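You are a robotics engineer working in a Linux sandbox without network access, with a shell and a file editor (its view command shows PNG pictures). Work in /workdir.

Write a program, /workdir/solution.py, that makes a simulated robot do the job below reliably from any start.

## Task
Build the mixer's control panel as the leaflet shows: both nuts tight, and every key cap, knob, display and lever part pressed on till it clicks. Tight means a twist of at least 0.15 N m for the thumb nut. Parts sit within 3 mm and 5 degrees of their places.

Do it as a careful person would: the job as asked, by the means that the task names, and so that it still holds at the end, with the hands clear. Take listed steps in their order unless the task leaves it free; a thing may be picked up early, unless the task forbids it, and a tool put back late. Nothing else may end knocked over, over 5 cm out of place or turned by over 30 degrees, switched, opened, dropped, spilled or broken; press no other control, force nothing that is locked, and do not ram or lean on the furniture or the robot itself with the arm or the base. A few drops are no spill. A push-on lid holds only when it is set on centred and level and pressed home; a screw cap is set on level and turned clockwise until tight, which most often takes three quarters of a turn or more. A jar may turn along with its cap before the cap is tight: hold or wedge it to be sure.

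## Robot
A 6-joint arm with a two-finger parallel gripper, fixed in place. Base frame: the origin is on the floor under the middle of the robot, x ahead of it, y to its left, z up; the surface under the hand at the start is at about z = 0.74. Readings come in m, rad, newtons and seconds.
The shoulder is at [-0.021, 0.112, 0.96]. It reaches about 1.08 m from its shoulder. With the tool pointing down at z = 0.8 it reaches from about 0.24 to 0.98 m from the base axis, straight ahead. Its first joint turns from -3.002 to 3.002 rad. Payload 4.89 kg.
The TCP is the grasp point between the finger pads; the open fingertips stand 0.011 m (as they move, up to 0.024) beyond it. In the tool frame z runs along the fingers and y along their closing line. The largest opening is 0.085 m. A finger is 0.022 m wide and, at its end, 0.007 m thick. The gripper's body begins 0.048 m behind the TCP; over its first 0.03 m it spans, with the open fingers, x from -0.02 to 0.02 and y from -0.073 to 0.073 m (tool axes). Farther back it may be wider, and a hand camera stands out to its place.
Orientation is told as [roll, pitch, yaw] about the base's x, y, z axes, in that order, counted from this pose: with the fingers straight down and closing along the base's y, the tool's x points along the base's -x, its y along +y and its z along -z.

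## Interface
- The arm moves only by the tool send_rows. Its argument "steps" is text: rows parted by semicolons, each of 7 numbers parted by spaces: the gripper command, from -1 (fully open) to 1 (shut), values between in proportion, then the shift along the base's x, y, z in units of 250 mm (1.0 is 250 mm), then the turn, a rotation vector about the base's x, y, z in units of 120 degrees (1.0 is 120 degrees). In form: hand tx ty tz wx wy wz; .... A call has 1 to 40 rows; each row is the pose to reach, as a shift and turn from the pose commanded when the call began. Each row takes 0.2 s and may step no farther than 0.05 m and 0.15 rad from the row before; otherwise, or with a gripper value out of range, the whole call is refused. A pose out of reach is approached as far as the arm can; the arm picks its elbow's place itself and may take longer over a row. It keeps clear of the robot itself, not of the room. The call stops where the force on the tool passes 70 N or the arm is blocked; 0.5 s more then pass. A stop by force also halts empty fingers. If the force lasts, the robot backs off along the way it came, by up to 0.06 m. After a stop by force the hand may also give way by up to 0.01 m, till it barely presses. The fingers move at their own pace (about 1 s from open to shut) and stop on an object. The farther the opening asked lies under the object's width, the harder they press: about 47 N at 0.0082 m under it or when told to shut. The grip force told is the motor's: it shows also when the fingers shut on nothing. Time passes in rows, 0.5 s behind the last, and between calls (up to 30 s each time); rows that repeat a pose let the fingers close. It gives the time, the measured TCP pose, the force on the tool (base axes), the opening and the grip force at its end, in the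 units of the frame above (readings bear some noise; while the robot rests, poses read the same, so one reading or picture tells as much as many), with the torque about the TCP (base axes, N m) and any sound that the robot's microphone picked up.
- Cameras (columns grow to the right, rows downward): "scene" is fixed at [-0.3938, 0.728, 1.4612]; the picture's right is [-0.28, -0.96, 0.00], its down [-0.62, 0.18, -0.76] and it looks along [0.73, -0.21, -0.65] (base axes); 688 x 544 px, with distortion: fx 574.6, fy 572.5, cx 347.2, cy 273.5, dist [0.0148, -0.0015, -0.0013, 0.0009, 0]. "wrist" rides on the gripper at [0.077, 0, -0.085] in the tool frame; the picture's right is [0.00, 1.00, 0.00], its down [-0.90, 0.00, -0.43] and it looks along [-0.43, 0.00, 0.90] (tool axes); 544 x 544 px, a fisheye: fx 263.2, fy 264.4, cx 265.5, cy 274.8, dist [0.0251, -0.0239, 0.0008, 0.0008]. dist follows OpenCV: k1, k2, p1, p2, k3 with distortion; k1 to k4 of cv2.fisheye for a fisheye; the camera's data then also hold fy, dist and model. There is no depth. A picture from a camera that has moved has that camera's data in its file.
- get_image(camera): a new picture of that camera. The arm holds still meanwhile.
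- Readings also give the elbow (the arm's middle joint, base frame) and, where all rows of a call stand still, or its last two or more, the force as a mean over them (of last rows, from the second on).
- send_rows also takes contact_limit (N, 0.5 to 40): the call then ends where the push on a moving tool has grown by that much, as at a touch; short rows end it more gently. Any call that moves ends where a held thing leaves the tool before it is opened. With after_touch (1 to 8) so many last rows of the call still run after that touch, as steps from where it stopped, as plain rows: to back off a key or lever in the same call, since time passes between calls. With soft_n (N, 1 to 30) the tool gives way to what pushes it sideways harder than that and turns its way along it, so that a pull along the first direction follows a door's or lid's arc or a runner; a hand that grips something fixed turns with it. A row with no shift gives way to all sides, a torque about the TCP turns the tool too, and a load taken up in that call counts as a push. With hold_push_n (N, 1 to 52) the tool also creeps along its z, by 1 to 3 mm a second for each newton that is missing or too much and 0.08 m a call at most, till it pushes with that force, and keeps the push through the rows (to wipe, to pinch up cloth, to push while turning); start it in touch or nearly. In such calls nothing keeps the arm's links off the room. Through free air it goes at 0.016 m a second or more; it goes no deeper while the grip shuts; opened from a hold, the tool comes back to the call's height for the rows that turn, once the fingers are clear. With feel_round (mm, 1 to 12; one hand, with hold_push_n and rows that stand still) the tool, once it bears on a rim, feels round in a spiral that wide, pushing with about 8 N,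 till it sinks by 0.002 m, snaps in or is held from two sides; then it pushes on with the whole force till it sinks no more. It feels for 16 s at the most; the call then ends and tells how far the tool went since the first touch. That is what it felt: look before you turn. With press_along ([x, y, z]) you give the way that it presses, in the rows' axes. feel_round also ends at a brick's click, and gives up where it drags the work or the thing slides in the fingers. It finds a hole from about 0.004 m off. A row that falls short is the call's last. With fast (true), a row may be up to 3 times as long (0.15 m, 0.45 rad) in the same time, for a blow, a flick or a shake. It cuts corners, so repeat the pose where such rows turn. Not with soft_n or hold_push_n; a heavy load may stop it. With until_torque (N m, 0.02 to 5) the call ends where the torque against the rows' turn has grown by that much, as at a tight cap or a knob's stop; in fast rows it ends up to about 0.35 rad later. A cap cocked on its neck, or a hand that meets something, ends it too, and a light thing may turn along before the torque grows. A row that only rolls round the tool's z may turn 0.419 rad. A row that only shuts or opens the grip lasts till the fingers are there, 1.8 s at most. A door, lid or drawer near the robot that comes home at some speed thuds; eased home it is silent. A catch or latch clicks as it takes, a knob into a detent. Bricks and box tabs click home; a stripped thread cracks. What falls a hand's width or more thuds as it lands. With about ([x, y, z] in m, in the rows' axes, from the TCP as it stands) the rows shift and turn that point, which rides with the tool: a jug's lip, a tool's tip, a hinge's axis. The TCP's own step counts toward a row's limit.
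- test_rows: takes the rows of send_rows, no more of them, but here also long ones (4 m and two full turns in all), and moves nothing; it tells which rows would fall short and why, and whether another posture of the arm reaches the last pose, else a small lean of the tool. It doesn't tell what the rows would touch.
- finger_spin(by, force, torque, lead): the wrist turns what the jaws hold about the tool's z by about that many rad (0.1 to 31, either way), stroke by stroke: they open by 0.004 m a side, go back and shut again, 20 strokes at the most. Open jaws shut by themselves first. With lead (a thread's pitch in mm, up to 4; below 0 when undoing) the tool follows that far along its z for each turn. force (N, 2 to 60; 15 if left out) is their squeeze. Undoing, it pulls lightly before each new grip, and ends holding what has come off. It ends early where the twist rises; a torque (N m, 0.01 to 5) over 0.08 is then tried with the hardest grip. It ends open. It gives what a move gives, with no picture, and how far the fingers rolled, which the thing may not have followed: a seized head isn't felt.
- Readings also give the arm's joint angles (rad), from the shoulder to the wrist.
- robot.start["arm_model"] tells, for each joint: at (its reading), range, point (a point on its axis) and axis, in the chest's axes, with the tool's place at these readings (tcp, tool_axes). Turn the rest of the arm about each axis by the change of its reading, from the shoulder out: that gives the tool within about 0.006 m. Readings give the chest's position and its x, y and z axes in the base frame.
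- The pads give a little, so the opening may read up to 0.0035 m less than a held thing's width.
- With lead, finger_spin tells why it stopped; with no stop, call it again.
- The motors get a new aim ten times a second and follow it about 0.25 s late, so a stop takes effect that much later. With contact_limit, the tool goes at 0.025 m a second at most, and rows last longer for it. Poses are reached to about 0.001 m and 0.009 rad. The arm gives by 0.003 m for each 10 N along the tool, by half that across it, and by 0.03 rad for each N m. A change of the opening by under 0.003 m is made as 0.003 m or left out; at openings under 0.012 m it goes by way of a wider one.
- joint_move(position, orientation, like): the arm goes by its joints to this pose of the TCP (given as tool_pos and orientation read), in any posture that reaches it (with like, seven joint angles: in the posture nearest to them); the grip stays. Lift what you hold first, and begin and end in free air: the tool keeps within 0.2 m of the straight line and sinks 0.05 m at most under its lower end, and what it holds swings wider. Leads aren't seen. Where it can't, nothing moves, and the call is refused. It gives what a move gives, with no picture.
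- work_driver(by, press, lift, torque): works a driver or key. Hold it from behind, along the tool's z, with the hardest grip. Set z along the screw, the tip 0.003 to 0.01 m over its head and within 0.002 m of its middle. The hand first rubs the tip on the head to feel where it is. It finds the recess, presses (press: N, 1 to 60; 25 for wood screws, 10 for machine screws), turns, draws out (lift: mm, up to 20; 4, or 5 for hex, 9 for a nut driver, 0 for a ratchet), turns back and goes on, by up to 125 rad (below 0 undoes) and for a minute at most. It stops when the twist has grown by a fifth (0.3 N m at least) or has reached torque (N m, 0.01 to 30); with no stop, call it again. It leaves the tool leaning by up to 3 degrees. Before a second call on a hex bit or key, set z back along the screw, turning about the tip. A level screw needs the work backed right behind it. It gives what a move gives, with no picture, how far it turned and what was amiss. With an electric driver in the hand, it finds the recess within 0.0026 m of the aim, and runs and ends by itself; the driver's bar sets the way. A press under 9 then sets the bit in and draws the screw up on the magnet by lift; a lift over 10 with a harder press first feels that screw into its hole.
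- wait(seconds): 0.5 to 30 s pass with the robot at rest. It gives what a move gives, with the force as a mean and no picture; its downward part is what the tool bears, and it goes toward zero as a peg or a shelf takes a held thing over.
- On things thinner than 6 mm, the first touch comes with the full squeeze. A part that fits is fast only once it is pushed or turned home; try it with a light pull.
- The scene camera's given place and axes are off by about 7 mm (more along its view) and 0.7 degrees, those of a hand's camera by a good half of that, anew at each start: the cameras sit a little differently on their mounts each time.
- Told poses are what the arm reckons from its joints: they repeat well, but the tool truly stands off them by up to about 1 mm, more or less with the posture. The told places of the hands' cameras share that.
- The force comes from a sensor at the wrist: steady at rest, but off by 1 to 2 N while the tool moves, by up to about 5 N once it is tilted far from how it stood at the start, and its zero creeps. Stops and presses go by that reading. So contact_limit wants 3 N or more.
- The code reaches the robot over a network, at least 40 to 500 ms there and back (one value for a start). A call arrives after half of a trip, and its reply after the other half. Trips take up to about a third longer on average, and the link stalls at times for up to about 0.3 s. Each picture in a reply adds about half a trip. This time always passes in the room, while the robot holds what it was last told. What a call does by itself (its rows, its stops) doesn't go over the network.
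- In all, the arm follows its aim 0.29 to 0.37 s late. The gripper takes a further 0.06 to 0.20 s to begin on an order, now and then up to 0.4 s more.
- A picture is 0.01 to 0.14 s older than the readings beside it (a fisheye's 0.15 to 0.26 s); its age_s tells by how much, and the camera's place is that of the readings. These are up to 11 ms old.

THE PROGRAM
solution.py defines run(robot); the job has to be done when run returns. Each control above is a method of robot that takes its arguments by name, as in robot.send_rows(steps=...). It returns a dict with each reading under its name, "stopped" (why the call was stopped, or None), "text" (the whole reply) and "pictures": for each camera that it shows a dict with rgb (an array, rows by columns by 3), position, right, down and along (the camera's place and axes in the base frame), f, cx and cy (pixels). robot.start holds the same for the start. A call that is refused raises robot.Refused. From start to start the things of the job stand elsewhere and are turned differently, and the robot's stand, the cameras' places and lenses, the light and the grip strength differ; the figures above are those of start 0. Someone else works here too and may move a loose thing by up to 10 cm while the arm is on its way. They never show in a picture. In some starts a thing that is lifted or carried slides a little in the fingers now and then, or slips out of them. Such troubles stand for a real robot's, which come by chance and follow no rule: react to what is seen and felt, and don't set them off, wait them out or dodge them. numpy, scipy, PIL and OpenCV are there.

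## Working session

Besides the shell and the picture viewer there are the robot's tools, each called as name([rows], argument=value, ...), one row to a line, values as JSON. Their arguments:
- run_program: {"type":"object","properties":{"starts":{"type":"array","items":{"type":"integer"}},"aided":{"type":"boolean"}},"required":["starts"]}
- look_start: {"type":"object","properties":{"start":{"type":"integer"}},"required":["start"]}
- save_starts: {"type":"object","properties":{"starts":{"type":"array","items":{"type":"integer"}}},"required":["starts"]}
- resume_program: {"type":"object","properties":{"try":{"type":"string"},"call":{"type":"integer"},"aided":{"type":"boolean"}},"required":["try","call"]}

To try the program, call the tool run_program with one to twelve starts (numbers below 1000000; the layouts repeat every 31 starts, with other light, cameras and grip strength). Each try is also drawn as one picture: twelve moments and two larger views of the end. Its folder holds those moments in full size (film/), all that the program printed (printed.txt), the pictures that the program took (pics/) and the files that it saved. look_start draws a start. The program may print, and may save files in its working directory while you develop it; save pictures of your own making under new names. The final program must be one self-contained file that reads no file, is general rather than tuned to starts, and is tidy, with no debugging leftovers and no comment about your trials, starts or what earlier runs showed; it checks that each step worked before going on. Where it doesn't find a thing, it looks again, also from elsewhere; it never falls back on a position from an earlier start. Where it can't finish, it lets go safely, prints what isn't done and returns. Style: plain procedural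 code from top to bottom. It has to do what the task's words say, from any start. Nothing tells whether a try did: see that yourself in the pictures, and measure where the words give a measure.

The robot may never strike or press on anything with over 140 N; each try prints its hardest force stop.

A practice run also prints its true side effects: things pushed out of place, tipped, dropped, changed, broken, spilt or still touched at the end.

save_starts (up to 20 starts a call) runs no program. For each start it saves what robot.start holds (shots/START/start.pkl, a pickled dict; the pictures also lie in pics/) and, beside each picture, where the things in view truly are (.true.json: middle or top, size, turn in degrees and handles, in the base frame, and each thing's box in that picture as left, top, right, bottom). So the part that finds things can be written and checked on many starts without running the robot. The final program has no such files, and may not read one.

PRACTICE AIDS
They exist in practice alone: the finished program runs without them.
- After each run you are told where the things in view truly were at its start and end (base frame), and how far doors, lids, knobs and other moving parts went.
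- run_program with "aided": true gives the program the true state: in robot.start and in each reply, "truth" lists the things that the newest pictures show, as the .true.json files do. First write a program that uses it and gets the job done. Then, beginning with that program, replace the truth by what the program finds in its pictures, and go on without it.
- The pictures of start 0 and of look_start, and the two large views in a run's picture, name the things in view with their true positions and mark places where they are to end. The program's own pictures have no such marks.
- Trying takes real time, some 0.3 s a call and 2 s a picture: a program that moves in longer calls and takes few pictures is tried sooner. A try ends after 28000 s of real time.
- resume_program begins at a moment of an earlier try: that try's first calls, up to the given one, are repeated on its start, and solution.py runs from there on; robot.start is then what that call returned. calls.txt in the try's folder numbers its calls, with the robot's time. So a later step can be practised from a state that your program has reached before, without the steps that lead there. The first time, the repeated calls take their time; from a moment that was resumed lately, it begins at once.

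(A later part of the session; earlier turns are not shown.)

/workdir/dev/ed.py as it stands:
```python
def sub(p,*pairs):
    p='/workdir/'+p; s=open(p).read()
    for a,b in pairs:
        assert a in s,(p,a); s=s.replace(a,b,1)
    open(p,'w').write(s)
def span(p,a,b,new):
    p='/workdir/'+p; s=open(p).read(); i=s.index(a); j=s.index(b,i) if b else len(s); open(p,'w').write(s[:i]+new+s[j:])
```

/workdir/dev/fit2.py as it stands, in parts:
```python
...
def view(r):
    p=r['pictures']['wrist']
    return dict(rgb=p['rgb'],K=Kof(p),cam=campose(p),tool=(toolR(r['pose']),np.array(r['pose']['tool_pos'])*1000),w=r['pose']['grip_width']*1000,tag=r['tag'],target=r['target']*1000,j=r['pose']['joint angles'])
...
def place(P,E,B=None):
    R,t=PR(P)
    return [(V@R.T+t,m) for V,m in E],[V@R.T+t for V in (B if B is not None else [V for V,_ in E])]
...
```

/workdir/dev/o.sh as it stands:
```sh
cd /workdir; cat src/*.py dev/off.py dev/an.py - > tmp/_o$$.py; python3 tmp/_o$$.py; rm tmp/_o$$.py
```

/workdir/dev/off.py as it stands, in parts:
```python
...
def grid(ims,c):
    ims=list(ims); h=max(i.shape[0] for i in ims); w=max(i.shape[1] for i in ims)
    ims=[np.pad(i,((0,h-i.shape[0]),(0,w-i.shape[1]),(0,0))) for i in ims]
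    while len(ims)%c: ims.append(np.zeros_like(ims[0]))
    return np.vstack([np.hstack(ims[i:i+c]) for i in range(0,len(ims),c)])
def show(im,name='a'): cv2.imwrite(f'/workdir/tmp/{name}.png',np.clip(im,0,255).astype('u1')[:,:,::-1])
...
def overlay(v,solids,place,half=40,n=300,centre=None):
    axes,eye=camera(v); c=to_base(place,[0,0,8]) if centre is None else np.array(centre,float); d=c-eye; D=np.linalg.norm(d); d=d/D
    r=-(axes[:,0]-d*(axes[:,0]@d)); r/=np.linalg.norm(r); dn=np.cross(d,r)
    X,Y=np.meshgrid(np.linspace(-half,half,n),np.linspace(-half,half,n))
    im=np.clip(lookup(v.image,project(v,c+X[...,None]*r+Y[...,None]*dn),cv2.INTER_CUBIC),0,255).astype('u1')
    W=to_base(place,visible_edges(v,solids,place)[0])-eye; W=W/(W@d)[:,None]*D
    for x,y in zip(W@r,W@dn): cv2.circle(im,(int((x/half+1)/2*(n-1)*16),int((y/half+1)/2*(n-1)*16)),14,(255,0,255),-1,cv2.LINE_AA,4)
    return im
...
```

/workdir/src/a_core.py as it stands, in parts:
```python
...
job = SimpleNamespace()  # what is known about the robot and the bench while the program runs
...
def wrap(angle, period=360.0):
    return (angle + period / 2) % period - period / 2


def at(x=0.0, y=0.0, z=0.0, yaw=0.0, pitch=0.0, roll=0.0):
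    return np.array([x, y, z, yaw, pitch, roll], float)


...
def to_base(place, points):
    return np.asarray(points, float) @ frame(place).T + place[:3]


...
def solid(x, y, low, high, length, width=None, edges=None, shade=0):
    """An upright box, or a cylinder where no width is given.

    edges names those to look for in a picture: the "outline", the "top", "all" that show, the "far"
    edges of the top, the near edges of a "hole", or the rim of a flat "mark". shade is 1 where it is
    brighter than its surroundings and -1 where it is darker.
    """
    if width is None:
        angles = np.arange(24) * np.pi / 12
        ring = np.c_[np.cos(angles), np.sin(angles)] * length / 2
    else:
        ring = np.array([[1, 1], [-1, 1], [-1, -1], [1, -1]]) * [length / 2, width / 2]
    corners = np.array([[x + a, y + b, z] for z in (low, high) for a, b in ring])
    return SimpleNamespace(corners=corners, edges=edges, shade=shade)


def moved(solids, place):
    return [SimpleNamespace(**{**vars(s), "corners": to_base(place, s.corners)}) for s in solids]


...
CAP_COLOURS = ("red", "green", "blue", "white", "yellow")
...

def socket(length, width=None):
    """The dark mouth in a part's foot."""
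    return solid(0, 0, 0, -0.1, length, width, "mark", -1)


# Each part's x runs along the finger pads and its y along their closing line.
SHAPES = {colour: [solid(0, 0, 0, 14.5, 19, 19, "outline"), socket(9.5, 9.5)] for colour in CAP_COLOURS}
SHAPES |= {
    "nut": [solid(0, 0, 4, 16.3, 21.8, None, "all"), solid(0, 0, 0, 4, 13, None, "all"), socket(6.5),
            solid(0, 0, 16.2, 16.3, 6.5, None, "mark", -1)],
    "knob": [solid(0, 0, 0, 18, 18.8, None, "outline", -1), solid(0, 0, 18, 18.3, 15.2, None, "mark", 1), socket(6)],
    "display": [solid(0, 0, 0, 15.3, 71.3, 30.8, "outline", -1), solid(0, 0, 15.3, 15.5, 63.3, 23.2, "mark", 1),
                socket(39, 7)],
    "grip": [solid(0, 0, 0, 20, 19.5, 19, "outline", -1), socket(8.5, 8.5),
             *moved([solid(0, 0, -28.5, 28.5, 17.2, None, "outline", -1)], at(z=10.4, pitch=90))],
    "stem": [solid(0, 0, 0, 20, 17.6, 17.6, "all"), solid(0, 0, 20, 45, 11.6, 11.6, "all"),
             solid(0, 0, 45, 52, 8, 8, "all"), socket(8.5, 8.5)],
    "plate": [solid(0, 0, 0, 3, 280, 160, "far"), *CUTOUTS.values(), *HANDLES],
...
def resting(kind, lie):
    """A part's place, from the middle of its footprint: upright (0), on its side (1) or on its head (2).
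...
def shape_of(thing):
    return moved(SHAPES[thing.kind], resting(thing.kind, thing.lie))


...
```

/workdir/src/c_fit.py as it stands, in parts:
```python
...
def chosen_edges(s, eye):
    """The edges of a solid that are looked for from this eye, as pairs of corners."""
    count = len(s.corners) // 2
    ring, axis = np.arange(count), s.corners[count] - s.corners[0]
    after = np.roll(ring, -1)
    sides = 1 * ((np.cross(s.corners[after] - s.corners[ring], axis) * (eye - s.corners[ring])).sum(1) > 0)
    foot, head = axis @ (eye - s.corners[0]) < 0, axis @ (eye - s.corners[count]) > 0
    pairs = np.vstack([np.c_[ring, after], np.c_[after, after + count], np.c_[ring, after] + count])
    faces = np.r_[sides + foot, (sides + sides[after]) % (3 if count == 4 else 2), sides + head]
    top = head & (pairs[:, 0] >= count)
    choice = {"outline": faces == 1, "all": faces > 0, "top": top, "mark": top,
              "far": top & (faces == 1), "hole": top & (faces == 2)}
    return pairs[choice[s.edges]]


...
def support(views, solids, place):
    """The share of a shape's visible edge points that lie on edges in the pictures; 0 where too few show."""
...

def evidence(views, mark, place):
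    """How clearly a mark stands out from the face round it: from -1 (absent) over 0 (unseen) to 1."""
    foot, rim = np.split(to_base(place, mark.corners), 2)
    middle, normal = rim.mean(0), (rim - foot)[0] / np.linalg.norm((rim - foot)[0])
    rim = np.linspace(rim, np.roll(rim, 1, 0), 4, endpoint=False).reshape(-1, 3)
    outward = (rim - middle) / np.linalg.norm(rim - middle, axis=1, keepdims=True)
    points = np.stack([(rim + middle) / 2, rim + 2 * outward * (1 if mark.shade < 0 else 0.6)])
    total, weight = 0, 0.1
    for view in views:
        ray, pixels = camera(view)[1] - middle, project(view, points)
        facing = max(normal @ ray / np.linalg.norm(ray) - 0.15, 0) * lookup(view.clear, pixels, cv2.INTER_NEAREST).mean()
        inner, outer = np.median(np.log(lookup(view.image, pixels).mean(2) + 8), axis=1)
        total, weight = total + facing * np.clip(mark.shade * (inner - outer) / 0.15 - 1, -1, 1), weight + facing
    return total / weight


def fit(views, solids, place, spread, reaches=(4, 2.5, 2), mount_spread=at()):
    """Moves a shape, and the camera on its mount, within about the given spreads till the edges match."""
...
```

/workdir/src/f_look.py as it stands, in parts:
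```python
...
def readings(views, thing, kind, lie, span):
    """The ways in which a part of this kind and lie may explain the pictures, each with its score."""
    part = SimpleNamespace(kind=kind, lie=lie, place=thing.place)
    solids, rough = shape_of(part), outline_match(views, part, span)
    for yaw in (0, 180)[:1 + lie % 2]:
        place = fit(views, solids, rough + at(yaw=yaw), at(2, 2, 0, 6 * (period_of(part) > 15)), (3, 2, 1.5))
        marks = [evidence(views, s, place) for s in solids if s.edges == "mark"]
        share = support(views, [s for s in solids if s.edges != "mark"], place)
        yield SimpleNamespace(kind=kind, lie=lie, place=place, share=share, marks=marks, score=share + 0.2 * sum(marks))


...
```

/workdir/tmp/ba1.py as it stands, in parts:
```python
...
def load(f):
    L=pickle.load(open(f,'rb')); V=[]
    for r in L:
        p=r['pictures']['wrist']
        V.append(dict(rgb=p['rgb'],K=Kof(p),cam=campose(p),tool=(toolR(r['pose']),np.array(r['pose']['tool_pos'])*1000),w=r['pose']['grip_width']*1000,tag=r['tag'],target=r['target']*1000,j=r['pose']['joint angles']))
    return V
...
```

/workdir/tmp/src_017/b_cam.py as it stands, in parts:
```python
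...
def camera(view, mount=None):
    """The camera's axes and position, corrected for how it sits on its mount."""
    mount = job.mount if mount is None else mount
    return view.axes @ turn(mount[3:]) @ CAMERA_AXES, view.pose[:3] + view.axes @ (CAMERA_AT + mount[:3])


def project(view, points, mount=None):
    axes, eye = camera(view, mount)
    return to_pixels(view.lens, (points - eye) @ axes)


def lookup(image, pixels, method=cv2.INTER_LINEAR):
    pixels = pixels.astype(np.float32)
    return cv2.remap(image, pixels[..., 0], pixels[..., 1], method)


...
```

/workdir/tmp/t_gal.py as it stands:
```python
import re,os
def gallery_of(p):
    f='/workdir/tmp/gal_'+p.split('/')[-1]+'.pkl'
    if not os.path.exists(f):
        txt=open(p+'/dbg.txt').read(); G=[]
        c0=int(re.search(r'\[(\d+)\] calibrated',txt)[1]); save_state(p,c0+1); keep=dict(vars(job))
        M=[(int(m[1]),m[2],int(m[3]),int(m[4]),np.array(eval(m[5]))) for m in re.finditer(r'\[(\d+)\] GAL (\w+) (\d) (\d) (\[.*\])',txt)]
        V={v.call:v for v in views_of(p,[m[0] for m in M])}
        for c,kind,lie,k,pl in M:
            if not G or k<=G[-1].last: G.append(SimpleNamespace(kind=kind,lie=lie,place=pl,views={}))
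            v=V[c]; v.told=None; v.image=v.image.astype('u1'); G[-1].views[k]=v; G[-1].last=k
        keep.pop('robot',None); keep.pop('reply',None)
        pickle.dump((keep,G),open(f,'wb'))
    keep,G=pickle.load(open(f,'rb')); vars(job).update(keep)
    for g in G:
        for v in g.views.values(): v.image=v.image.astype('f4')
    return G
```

View /workdir/tmp/a.png

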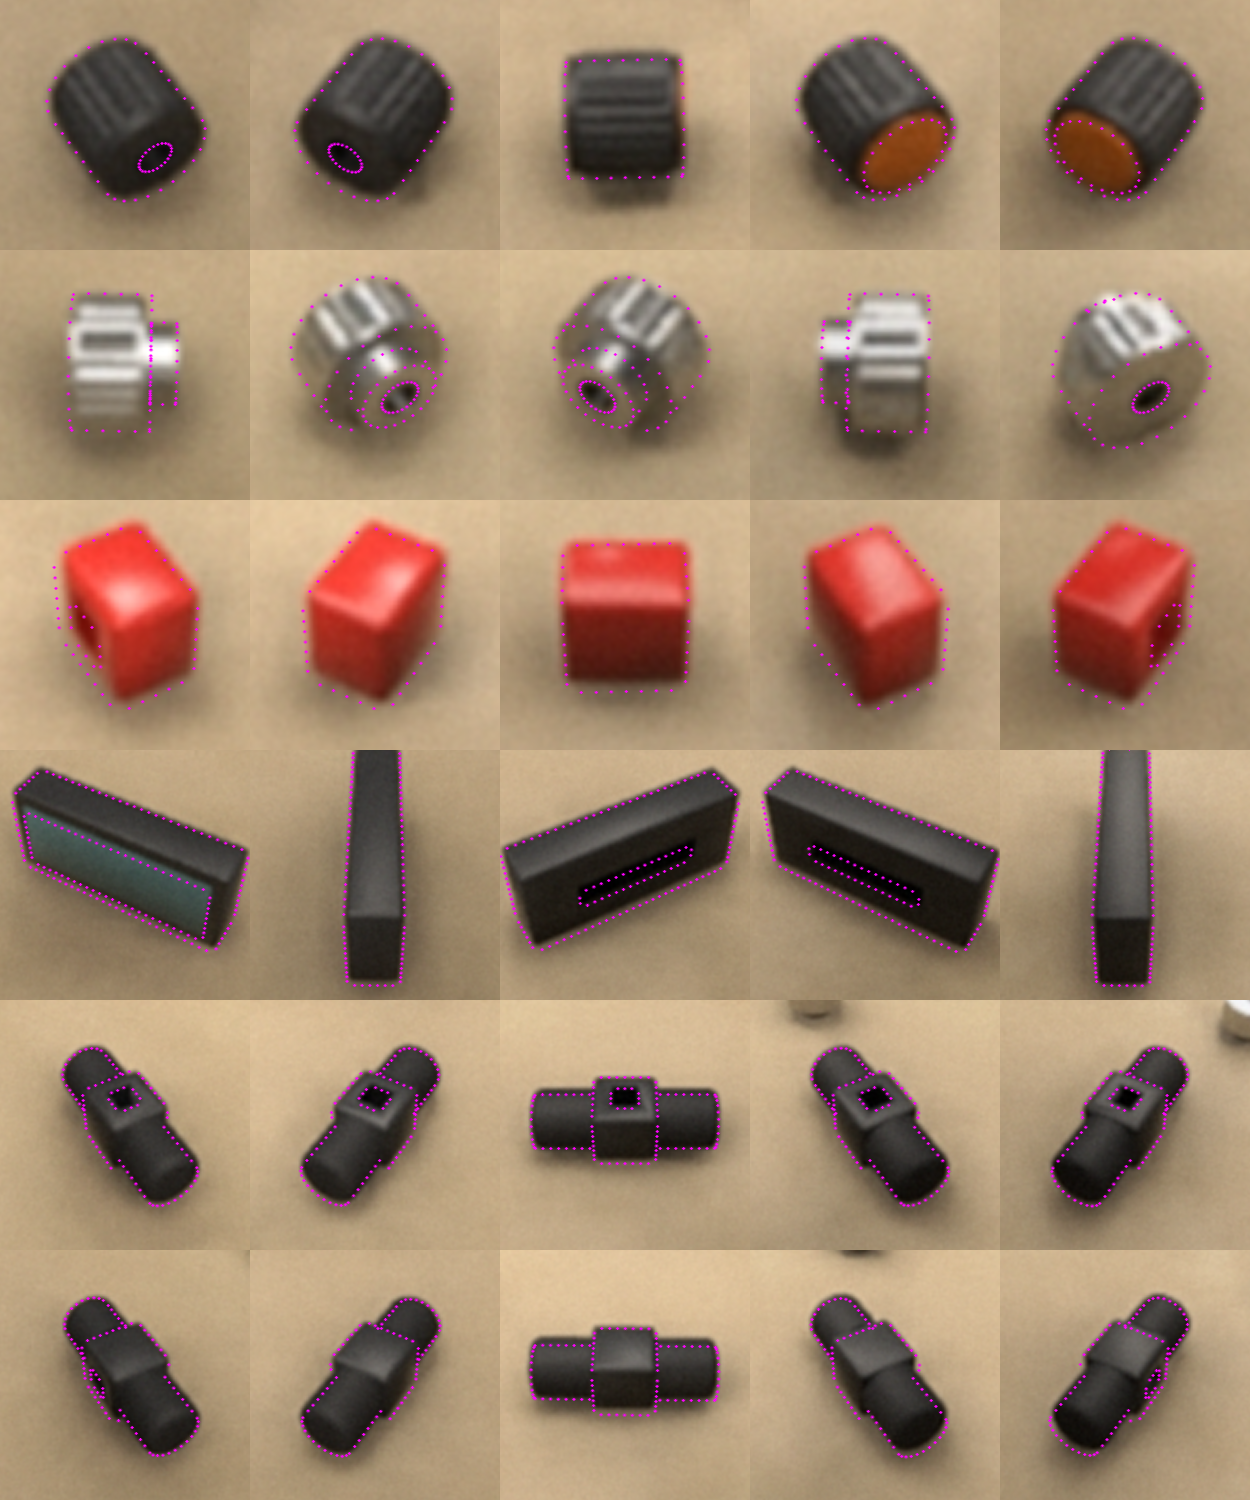

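```bash
cd /workdir; (cat tmp/t_gal.py; cat <<'E'
D={p:gallery_of(p) for p in sorted(glob.glob('runs/018*'))}
mk={'red':(lambda w,h:[solid(0,0,0,h,w,w,'outline')],[(19,19.4,19.8),(13.3,13.9,14.5)]),
'display':(lambda e,h:[solid(0,0,0,h,72-e,32-e,'outline',-1)],[(0,0.5,1),(13.4,14,14.6,15.3)]),
'grip':(lambda w,d,z:[solid(0,0,0,w,w,w,'outline',-1),*moved([solid(0,0,-28.7,28.7,d,None,'outline',-1)],at(z=z,pitch=90))],[(19.2,19.8),(17.2,17.8,18.4),(9.8,10.4)]),
'knob':(lambda d,h:[solid(0,0,0,h,d,None,'outline',-1)],[(18.8,19.2),(17.4,18)]),
'nut':(lambda d,h,c:[solid(0,0,4,h,d,None,'all'),solid(0,0,0,4,c,None,'all')],[(21.2,21.8),(15.7,16.3),(12,13)])}
for kind,(f,opts) in mk.items():
    S=[]
    for p in D:
        vars(job).update(pickle.load(open('/workdir/tmp/gal_'+p.split('/')[-1]+'.pkl','rb'))[0])
        for g in [g for g in D[p] if g.kind==kind and g.lie<3][1:]:
            r=max(readings(list(g.views.values()),g,kind,g.lie,4),key=lambda r:r.score); S.append((g,r.place,job.mount))
    for o in product(*opts):
        SHAPES[kind]=f(*o); resting.cache_clear(); out=[]
        for g,pl,m in S:
            job.mount=m; V=list(g.views.values()); s=shape_of(g); q=fit(V,s,pl,at(2,2,0,3),(2,1.5)); out.append((support(V,s,q),support(V[:1],s,q)))
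        print(kind,o,np.mean(out,0).round(2),np.min(out,0).round(2))
E
) | dev/o.sh
```

```text
red (19, 13.3) [0.73 0.94] [0.62 0.84]
red (19, 13.9) [0.8  0.95] [0.67 0.87]
red (19, 14.5) [0.83 0.92] [0.71 0.84]
red (19.4, 13.3) [0.74 0.92] [0.58 0.79]
red (19.4, 13.9) [0.78 0.91] [0.63 0.76]
red (19.4, 14.5) [0.78 0.86] [0.7  0.74]
red (19.8, 13.3) [0.71 0.84] [0.57 0.71]
red (19.8, 13.9) [0.72 0.8 ] [0.62 0.66]
red (19.8, 14.5) [0.67 0.74] [0.58 0.66]
display (0, 13.4) [0.74 0.94] [0.62 0.54]
display (0, 14) [0.84 0.97] [0.7  0.74]
display (0, 14.6) [0.85 0.98] [0.74 0.9 ]
display (0, 15.3) [0.73 0.88] [0.68 0.7 ]
display (0.5, 13.4) [0.74 0.9 ] [0.62 0.43]
display (0.5, 14) [0.86 0.97] [0.73 0.72]
display (0.5, 14.6) [0.93 0.99] [0.8  0.94]
display (0.5, 15.3) [0.88 0.94] [0.76 0.63]
display (1, 13.4) [0.63 0.76] [0.49 0.4 ]
display (1, 14) [0.78 0.9 ] [0.64 0.64]
display (1, 14.6) [0.9  0.95] [0.64 0.83]
display (1, 15.3) [0.91 0.96] [0.7  0.82]
grip (19.2, 17.2, 9.8) [0.56 0.61] [0.47 0.51]
grip (19.2, 17.2, 10.4) [0.56 0.63] [0.47 0.54]
grip (19.2, 17.8, 9.8) [0.62 0.67] [0.55 0.57]
grip (19.2, 17.8, 10.4) [0.6  0.67] [0.52 0.62]
grip (19.2, 18.4, 9.8) [0.65 0.78] [0.55 0.7 ]
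grip (19.2, 18.4, 10.4) [0.63 0.71] [0.48 0.6 ]
grip (19.8, 17.2, 9.8) [0.57 0.61] [0.51 0.53]
grip (19.8, 17.2, 10.4) [0.56 0.63] [0.48 0.5 ]
grip (19.8, 17.8, 9.8) [0.6  0.65] [0.53 0.55]
grip (19.8, 17.8, 10.4) [0.6  0.67] [0.51 0.56]
grip (19.8, 18.4, 9.8) [0.65 0.73] [0.56 0.6 ]
grip (19.8, 18.4, 10.4) [0.63 0.72] [0.52 0.55]
knob (18.8, 17.4) [0.83 0.92] [0.59 0.78]
knob (18.8, 18) [0.88 0.89] [0.7  0.76]
knob (19.2, 17.4) [0.92 1.  ] [0.67 0.97]
knob (19.2, 18) [0.96 0.98] [0.79 0.84]
nut (21.2, 15.7, 12) [0.7  0.74] [0.62 0.41]
nut (21.2, 15.7, 13) [0.75 0.77] [0.62 0.42]
nut (21.2, 16.3, 12) [0.69 0.76] [0.55 0.53]
nut (21.2, 16.3, 13) [0.75 0.8 ] [0.65 0.53]
nut (21.8, 15.7, 12) [0.73 0.74] [0.66 0.41]
nut (21.8, 15.7, 13) [0.78 0.8 ] [0.66 0.47]
nut (21.8, 16.3, 12) [0.72 0.76] [0.61 0.53]
nut (21.8, 16.3, 13) [0.77 0.79] [0.68 0.52]
```

```bash
cd /workdir; python3 - <<'E'
exec(open('/workdir/dev/ed.py').read())
span('src/a_core.py',"\ndef socket",'    "stem": [','''
def socket(length, width=None):
    """The dark mouth in a part's foot."""
    return solid(0, 0, 0, -0.1, length, width, "mouth", -1)


# Each part's x runs along the finger pads and its y along their closing line.
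SHAPES = {colour: [solid(0, 0, 0, 14.3, 19, 19, "outline"), socket(9.5, 9.5)] for colour in CAP_COLOURS}
SHAPES |= {
    "nut": [solid(0, 0, 4, 16.2, 21.8, None, "all"), solid(0, 0, 0, 4, 13.4, None, "all"), socket(6.5),
            solid(0, 0, 16.1, 16.2, 6.5, None, "mouth", -1)],
    "knob": [solid(0, 0, 0, 17.8, 19.2, None, "outline", -1), solid(0, 0, 18, 18.3, 15.2, None, "top", 1), socket(6)],
    "display": [solid(0, 0, 0, 14.7, 71.4, 31.4, "outline", -1), solid(0, 0, 14.7, 15, 63.3, 23.2, "top", 1),
                socket(39, 7)],
    "grip": [solid(0, 0, 0, 19.6, 19.4, 19.4, "outline", -1), socket(8.5, 8.5),
             *moved([solid(0, 0, -28.7, 28.7, 18.6, None, "outline", -1)], at(z=9.8, pitch=90))],
''')
sub('src/a_core.py',('or the rim of a flat "mark"','or the rim of a dark "mouth"'))
sub('src/c_fit.py',('"mark": top','"mouth": top'),('def evidence(views, mark, place):\n    """How clearly a mark stands out from the face round it','def evidence(views, mouth, place):\n    """How clearly a mouth shows dark in the face round it'),
('mark.corners','mouth.corners'),(' * (1 if mark.shade < 0 else 0.6)',''),('mark.shade * (inner - outer)','(outer - inner)'))
sub('src/f_look.py',('if s.edges == "mark"','if s.edges == "mouth"'),('s.edges != "mark"','s.edges != "mouth"'),('share + 0.2 * sum(marks)','share + 0.3 * sum(marks) / len(marks) ** 0.5'))
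E
(cat tmp/t_gal.py; cat <<'E'
rng=np.random.default_rng(0)
for p in sorted(glob.glob('runs/018*')):
  out=[]
  for g in gallery_of(p):
    V=[g.views[k] for k in (1,2,4,5) if k in g.views]; t0=time.time()
    th=SimpleNamespace(place=g.place+at(*rng.uniform(-4,4,2),0,rng.uniform(0,360)))
    R=sorted([r for lie in (0,1,2) for r in readings(V,th,g.kind,lie,12)],key=lambda r:-r.score)
    ok=[r for r in R if r.lie==(1 if g.lie==3 else g.lie) and (r.lie!=1 or abs(wrap(r.place[3]-g.place[3]-180*(g.lie==3)))<30)]
    m=ok[0].score-max(r.score for r in R if r is not ok[0]) if ok else -9
    out.append('%s%d:%.2f/%.2f'%(g.kind[:2],g.lie,m,R[0].share))
    if m<0.12: print('   ',g.kind,g.lie,len(V),' | '.join('%d %4d s%.2f %s'%(r.lie,wrap(r.place[3]-g.place[3]),r.share,np.round(r.marks,1).tolist()) for r in R))
  print(p[-7:],' '.join(out))
E
) | dev/o.sh
```

```text
    grip 1 4 0   90 s0.74 [0.0] | 1    1 s0.66 [-0.5] | 1 -178 s0.64 [-0.6] | 2    1 s0.68 [-1.0]
_start0 kn0:0.28/0.99 kn3:0.56/0.88 kn2:0.66/1.00 kn1:0.56/0.87 kn0:0.28/1.00 nu0:0.36/0.81 nu3:0.30/0.73 nu2:0.41/0.85 nu1:0.34/0.77 nu0:0.31/0.81 re0:0.30/0.88 re3:0.31/0.92 re2:0.24/0.88 re1:0.57/0.93 re0:0.26/0.94 di0:0.26/0.98 di3:0.59/0.97 di2:0.58/0.98 di1:0.55/0.99 di0:0.24/0.98 gr0:0.24/0.71 gr3:0.24/0.68 gr2:0.26/0.72 gr1:-0.23/0.74 gr0:0.20/0.69 wh0:0.29/0.83 st1:0.50/0.59 st1:0.54/0.65 st0:0.23/0.78
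    grip 3 4 1  179 s0.63 [0.6] | 0   89 s0.69 [0.0] | 1    0 s0.61 [-0.4] | 2  179 s0.69 [-1.0]
_start3 kn0:0.29/0.98 kn3:0.56/0.85 kn2:0.57/0.99 kn1:0.53/0.92 kn0:0.29/1.00 nu0:0.54/0.85 nu3:0.36/0.76 nu2:0.37/0.86 nu1:0.23/0.66 nu0:0.53/0.86 re0:0.29/0.90 re3:0.40/0.76 re2:0.33/0.89 re1:0.40/0.80 re0:0.34/0.98 di0:0.23/0.96 di3:0.60/0.94 di2:0.59/1.00 di1:0.60/0.92 di0:0.24/0.95 gr0:0.21/0.69 gr3:0.12/0.63 gr2:0.27/0.66 gr1:0.13/0.59 gr0:0.16/0.70 wh0:0.30/0.90 wh3:0.29/0.59 wh2:0.24/0.80 wh1:0.43/0.79 wh0:0.30/0.80 st1:0.59/0.64 st0:0.35/0.79
    grip 0 4 0    0 s0.64 [0.0] | 1  -90 s0.61 [-0.2] | 1   89 s0.62 [-0.4] | 2  -90 s0.64 [-1.0]
    grip 3 4 0   90 s0.66 [0.0] | 1    0 s0.63 [-0.2] | 1 -179 s0.63 [-0.4] | 2 -179 s0.65 [-1.0]
    grip 0 4 0 -179 s0.63 [0.0] | 1   90 s0.57 [-0.2] | 1  -89 s0.56 [-0.2] | 2   90 s0.60 [-1.0]
_start4 kn0:0.26/0.96 kn3:0.70/0.93 kn2:0.65/0.86 kn1:0.59/0.91 kn0:0.28/1.00 nu0:0.35/0.81 nu3:0.24/0.67 nu2:0.42/0.86 nu1:0.17/0.69 nu0:0.33/0.78 re0:0.29/0.82 re3:0.36/0.77 re2:0.18/0.64 re1:0.21/0.61 re0:0.26/0.76 di0:0.20/0.93 di3:0.50/0.69 di2:0.55/0.86 di1:0.37/0.70 di0:0.20/0.81 gr0:0.10/0.64 gr3:-0.15/0.66 gr2:0.28/0.59 gr1:0.16/0.53 gr0:0.11/0.63 wh0:0.29/0.72 wh3:0.36/0.76 wh2:0.20/0.78 wh1:0.40/0.75 wh0:0.32/0.70 st1:0.53/0.62 st1:0.52/0.60 st0:0.22/0.64
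    red 3 4 1  179 s0.84 [-0.6] | 1    0 s0.84 [-0.7] | 0  179 s0.50 [0.0] | 2  179 s0.51 [-0.7]
    grip 3 4 0  -90 s0.68 [0.0] | 1  179 s0.64 [0.0] | 1    0 s0.65 [-0.5] | 2    0 s0.67 [-1.0]
    white 3 4 1  179 s0.80 [-0.7] | 0  179 s0.55 [0.0] | 1    0 s0.78 [-0.8] | 2  179 s0.55 [-1.0]
start49 kn0:0.29/1.00 kn3:0.55/0.96 kn2:0.50/0.98 kn1:0.49/0.92 kn0:0.29/1.00 nu0:0.53/0.89 nu3:0.34/0.79 nu2:0.33/0.81 nu1:0.35/0.80 nu0:0.51/0.83 re0:0.30/0.97 re3:0.04/0.84 re2:0.18/0.94 re1:0.46/0.86 re0:0.29/0.88 di0:0.22/0.98 di3:0.40/0.86 di2:0.49/1.00 di1:0.40/0.86 di0:0.27/0.99 gr0:0.33/0.73 gr3:-0.03/0.68 gr2:0.30/0.73 gr1:0.19/0.63 gr0:0.13/0.66 wh0:0.30/0.78 wh3:0.04/0.80 wh2:0.25/0.74 wh1:0.48/0.77 wh0:0.31/0.67 st1:0.64/0.69 st1:0.38/0.65 st0:0.26/0.82
```

```bash
cd /workdir; (cat tmp/t_gal.py; cat <<'E'
def raw(view,mouth,place,out):
    foot, rim = np.split(to_base(place, mouth.corners), 2)
    middle, normal = rim.mean(0), (rim - foot)[0] / np.linalg.norm((rim - foot)[0])
    rim = np.linspace(rim, np.roll(rim, 1, 0), 4, endpoint=False).reshape(-1, 3)
    outward = (rim - middle) / np.linalg.norm(rim - middle, axis=1, keepdims=True)
    points = np.stack([(rim + middle) / 2, rim + out * outward])
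    ray = camera(view)[1] - middle; a=np.median(lookup(view.image, project(view, points)).mean(2),axis=1)
    return normal@ray/np.linalg.norm(ray), a, np.log((a[1]+8)/(a[0]+8))
ims=[]
for p in sorted(glob.glob('runs/018*')):
  for g in gallery_of(p):
    if g.kind=='grip' and g.lie in (0,1,3):
        V=list(g.views.values())[1:]
        for r in readings(V,g,g.kind,1,4):
            true=g.lie>0 and abs(wrap(r.place[3]-g.place[3]-180*(g.lie==3)))<30
            m=[s for s in shape_of(r) if s.edges=='mouth'][0]; o=[raw(v,m,r.place,2.5) for v in V]
            print(p[-3:],g.lie,'TRUE ' if true else 'false',' '.join('f%.2f %d/%d c%.2f |'%(f,*a,c) for f,a,c in o if f>0.15))
            if true: ims.append(np.clip(255*(overlay(V[np.argmax([x[0] for x in o])],[],r.place,25,200)/255)**0.6,0,255))
show(grid(ims,4))
E
) | dev/o.sh
```

```text
rt0 0 false f0.23 43/49 c0.12 | f0.63 24/24 c0.01 | f0.34 32/31 c-0.02 |
rt0 0 false f0.64 32/35 c0.07 | f0.34 48/48 c0.00 |
rt0 3 TRUE  f0.30 14/49 c0.93 | f0.64 0/20 c1.17 |
rt0 3 false f0.29 51/56 c0.07 | f0.64 32/33 c0.03 | f0.28 53/56 c0.05 |
rt0 1 TRUE  f0.28 31/47 c0.34 | f0.63 40/37 c-0.06 | f0.28 38/51 c0.24 |
rt0 1 false f0.28 36/43 c0.15 | f0.64 18/21 c0.09 |
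rt0 0 false f0.55 40/45 c0.10 | f0.55 35/38 c0.07 |
rt0 0 false f0.53 23/27 c0.10 | f0.54 22/24 c0.08 |
rt3 0 false f0.57 32/33 c0.03 |
rt3 0 false f0.46 23/26 c0.10 | f0.57 24/24 c0.02 |
rt3 3 TRUE  f0.29 25/36 c0.30 | f0.26 33/60 c0.49 |
rt3 3 false f0.26 40/50 c0.17 | f0.62 24/26 c0.04 | f0.28 39/40 c0.02 |
rt3 1 TRUE  f0.28 27/41 c0.34 | f0.25 33/57 c0.46 |
rt3 1 false f0.26 41/49 c0.14 | f0.62 21/22 c0.03 | f0.30 39/39 c0.01 |
rt3 0 false f0.28 45/47 c0.03 | f0.26 46/55 c0.15 |
rt3 0 false f0.27 42/51 c0.17 | f0.62 27/27 c0.02 | f0.29 46/44 c-0.02 |
rt4 0 false f0.52 29/33 c0.09 |
rt4 0 false f0.55 25/28 c0.08 | f0.51 27/31 c0.10 |
rt4 3 false f0.52 25/28 c0.08 |
rt4 3 TRUE  f0.54 32/34 c0.05 | f0.55 30/33 c0.08 |
rt4 1 TRUE  f0.26 18/48 c0.77 | f0.28 27/51 c0.51 |
rt4 1 false f0.29 37/47 c0.21 | f0.64 26/32 c0.17 | f0.28 45/48 c0.05 |
rt4 0 false f0.27 42/42 c-0.01 | f0.27 40/51 c0.21 |
rt4 0 false f0.30 43/53 c0.18 | f0.64 25/29 c0.12 | f0.29 46/47 c0.02 |
t49 0 false f0.60 45/43 c-0.03 |
t49 0 false f0.48 46/50 c0.07 | f0.60 43/42 c-0.02 |
t49 3 TRUE  f0.57 38/46 c0.17 | f0.54 47/54 c0.11 |
t49 3 false f0.56 41/45 c0.07 |
t49 1 TRUE  f0.55 21/39 c0.48 |
t49 1 false f0.56 54/55 c0.01 | f0.54 59/62 c0.04 |
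t49 0 false f0.28 57/55 c-0.04 | f0.31 56/70 c0.20 |
t49 0 false f0.30 65/75 c0.13 | f0.65 46/45 c-0.02 | f0.27 74/77 c0.04 |
```

View /workdir/tmp/a.png

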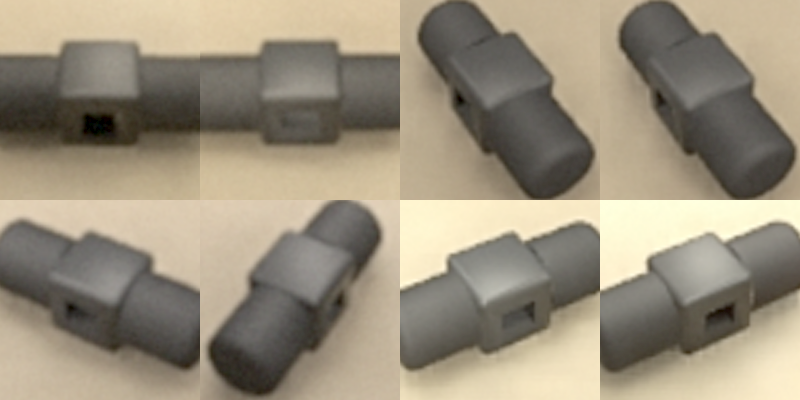

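```bash
cd /workdir; (cat tmp/t_gal.py; cat <<'E'
def raw(view,mouth,place,out):
    foot, rim = np.split(to_base(place, mouth.corners), 2)
    middle, normal = rim.mean(0), (rim - foot)[0] / np.linalg.norm((rim - foot)[0])
    rim = np.linspace(rim, np.roll(rim, 1, 0), 6, endpoint=False).reshape(-1, 3)-middle
    outward = rim / np.linalg.norm(rim, axis=1, keepdims=True)
    points = np.stack([rim*0.35,rim*0.6,rim*0.8, rim + out * outward])
    ray = camera(view)[1] - middle; L=np.log(lookup(cv2.GaussianBlur(view.image,(0,0),0.5), project(view, points+middle)).mean(2)+8)
    A=np.dstack([points,np.ones(points.shape[:2])]); trend=A@np.linalg.lstsq(A[-1],L[-1],rcond=1e-6)[0]
    return normal@ray/np.linalg.norm(ray), np.percentile((trend-L)[:3],85), np.percentile((trend-L)[3],85)
for kind in ('grip','red','white','knob'):
 T,F=[],[]
 for p in sorted(glob.glob('runs/018*')):
  for g in gallery_of(p):
    if g.kind==kind and g.lie in ((0,1,3) if kind=='grip' else (1,3)):
        V=list(g.views.values())[1:]
        for r in readings(V,g,g.kind,1,4):
            true=g.lie>0 and abs(wrap(r.place[3]-g.place[3]-180*(g.lie==3)))<30
            m=[s for s in shape_of(r) if s.edges=='mouth'][0]; o=[raw(v,m,r.place,2.3) for v in V]
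            (T if true else F).append(' '.join('%.1f:%.2f-%.2f'%x for x in o if x[0]>0.15))
 print(kind,'TRUE ',' | '.join(T)); print(kind,'false',' | '.join(F))
E
) | dev/o.sh
```

```text
grip TRUE  0.3:0.99-0.13 0.6:1.15-0.05 | 0.3:0.72-0.08 0.6:0.01-0.07 0.3:0.68-0.06 | 0.3:0.86-0.11 0.3:0.91-0.12 | 0.3:0.79-0.09 0.2:0.80-0.12 | 0.5:0.35-0.17 0.5:0.55-0.15 | 0.3:0.79-0.07 0.3:0.78-0.17 | 0.6:0.37-0.02 0.5:0.68-0.02 | 0.6:1.05-0.05
grip false 0.2:0.11-0.06 0.6:0.06-0.06 0.3:0.07-0.06 | 0.6:0.11-0.09 0.3:0.13-0.07 | 0.3:0.10-0.08 0.6:0.09-0.07 0.3:0.08-0.05 | 0.3:0.11-0.08 0.6:0.11-0.07 | 0.6:0.11-0.05 0.6:0.12-0.11 | 0.5:0.11-0.06 0.5:0.11-0.07 | 0.6:0.05-0.03 | 0.5:0.13-0.06 0.6:0.04-0.03 | 0.3:0.14-0.06 0.6:0.11-0.09 0.3:0.05-0.08 | 0.3:0.12-0.08 0.6:0.09-0.05 0.3:0.05-0.08 | 0.3:0.07-0.08 0.3:0.14-0.07 | 0.3:0.16-0.05 0.6:0.06-0.06 0.3:0.07-0.09 | 0.5:0.25-0.18 | 0.6:0.28-0.17 0.5:0.17-0.14 | 0.5:0.22-0.08 | 0.3:0.19-0.07 0.6:0.36-0.25 0.3:0.10-0.06 | 0.3:0.07-0.07 0.3:0.16-0.09 | 0.3:0.18-0.06 0.6:0.21-0.11 0.3:0.12-0.08 | 0.6:0.04-0.04 | 0.5:0.12-0.07 0.6:0.01-0.02 | 0.6:0.07-0.05 | 0.6:0.07-0.07 0.5:0.06-0.04 | 0.3:0.06-0.08 0.3:0.16-0.05 | 0.3:0.15-0.04 0.6:0.03-0.03 0.3:0.05-0.06
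red TRUE  0.6:0.52-0.03 | 0.5:0.84-0.03 0.6:0.95-0.03 | 0.3:0.96-0.07 0.6:0.70-0.03 0.3:0.65-0.09 | 0.3:0.90-0.07 0.6:0.66-0.11 | 0.5:0.78-0.13 0.6:1.03-0.11 | 0.3:0.59-0.05 0.3:0.54-0.08 | 0.6:0.48-0.02 | 0.3:0.56-0.08 0.7:0.59-0.04
red false 0.5:0.15-0.05 0.6:0.17-0.08 | 0.6:0.09-0.06 | 0.6:0.18-0.11 0.3:0.06-0.05 | 0.3:0.14-0.06 0.6:0.07-0.04 0.3:0.08-0.02 | 0.6:0.10-0.04 | 0.2:0.17-0.11 0.6:0.32-0.21 0.3:0.14-0.10 | 0.6:0.09-0.03 0.5:0.07-0.03 | 0.3:0.12-0.06 0.7:0.09-0.04 0.3:0.10-0.05
white TRUE  0.6:0.57-0.04 0.5:0.42-0.03 | 0.5:0.64-0.04 0.6:1.21-0.04 | 0.6:0.40-0.03 0.5:0.85-0.03 | 0.3:0.45-0.06 0.6:1.21-0.02 0.3:0.69-0.03 | 0.6:0.33-0.04 0.6:1.05-0.03 | 0.6:0.81-0.04 0.5:0.94-0.05
white false 0.5:0.05-0.02 0.6:0.01-0.03 | 0.6:0.00-0.02 0.5:0.05-0.04 | 0.5:0.00-0.03 | 0.3:-0.01-0.04 0.3:0.06-0.02 | 0.6:0.01-0.04 | 0.6:0.01-0.03
knob TRUE  0.3:0.48-0.05 0.3:0.55-0.02 | 0.3:0.62-0.03 0.3:0.50-0.04 | 0.3:0.94-0.06 0.6:1.41-0.04 0.3:1.02-0.02 | 0.5:0.95-0.04 0.5:1.33-0.04 | 0.5:0.87-0.05 0.5:0.68-0.04 | 0.5:0.45-0.03 0.5:0.82-0.03 | 0.3:0.67-0.04 0.7:0.73-0.04 | 0.3:0.43-0.05 0.6:0.94-0.02 0.3:0.80-0.02
knob false 0.3:0.02-0.06 0.6:0.00-0.03 0.3:0.04-0.03 | 0.3:0.02-0.05 0.6:-0.00-0.02 0.3:0.04-0.04 | 0.3:0.01-0.03 0.3:0.01-0.03 | 0.5:-0.00-0.01 | 0.5:0.02-0.02 0.5:0.01-0.01 | 0.5:0.02-0.03 0.5:0.03-0.03 | 0.3:0.02-0.02 0.7:-0.00-0.01 0.3:0.00-0.04 | 0.3:0.01-0.02 0.7:-0.02-0.04
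```

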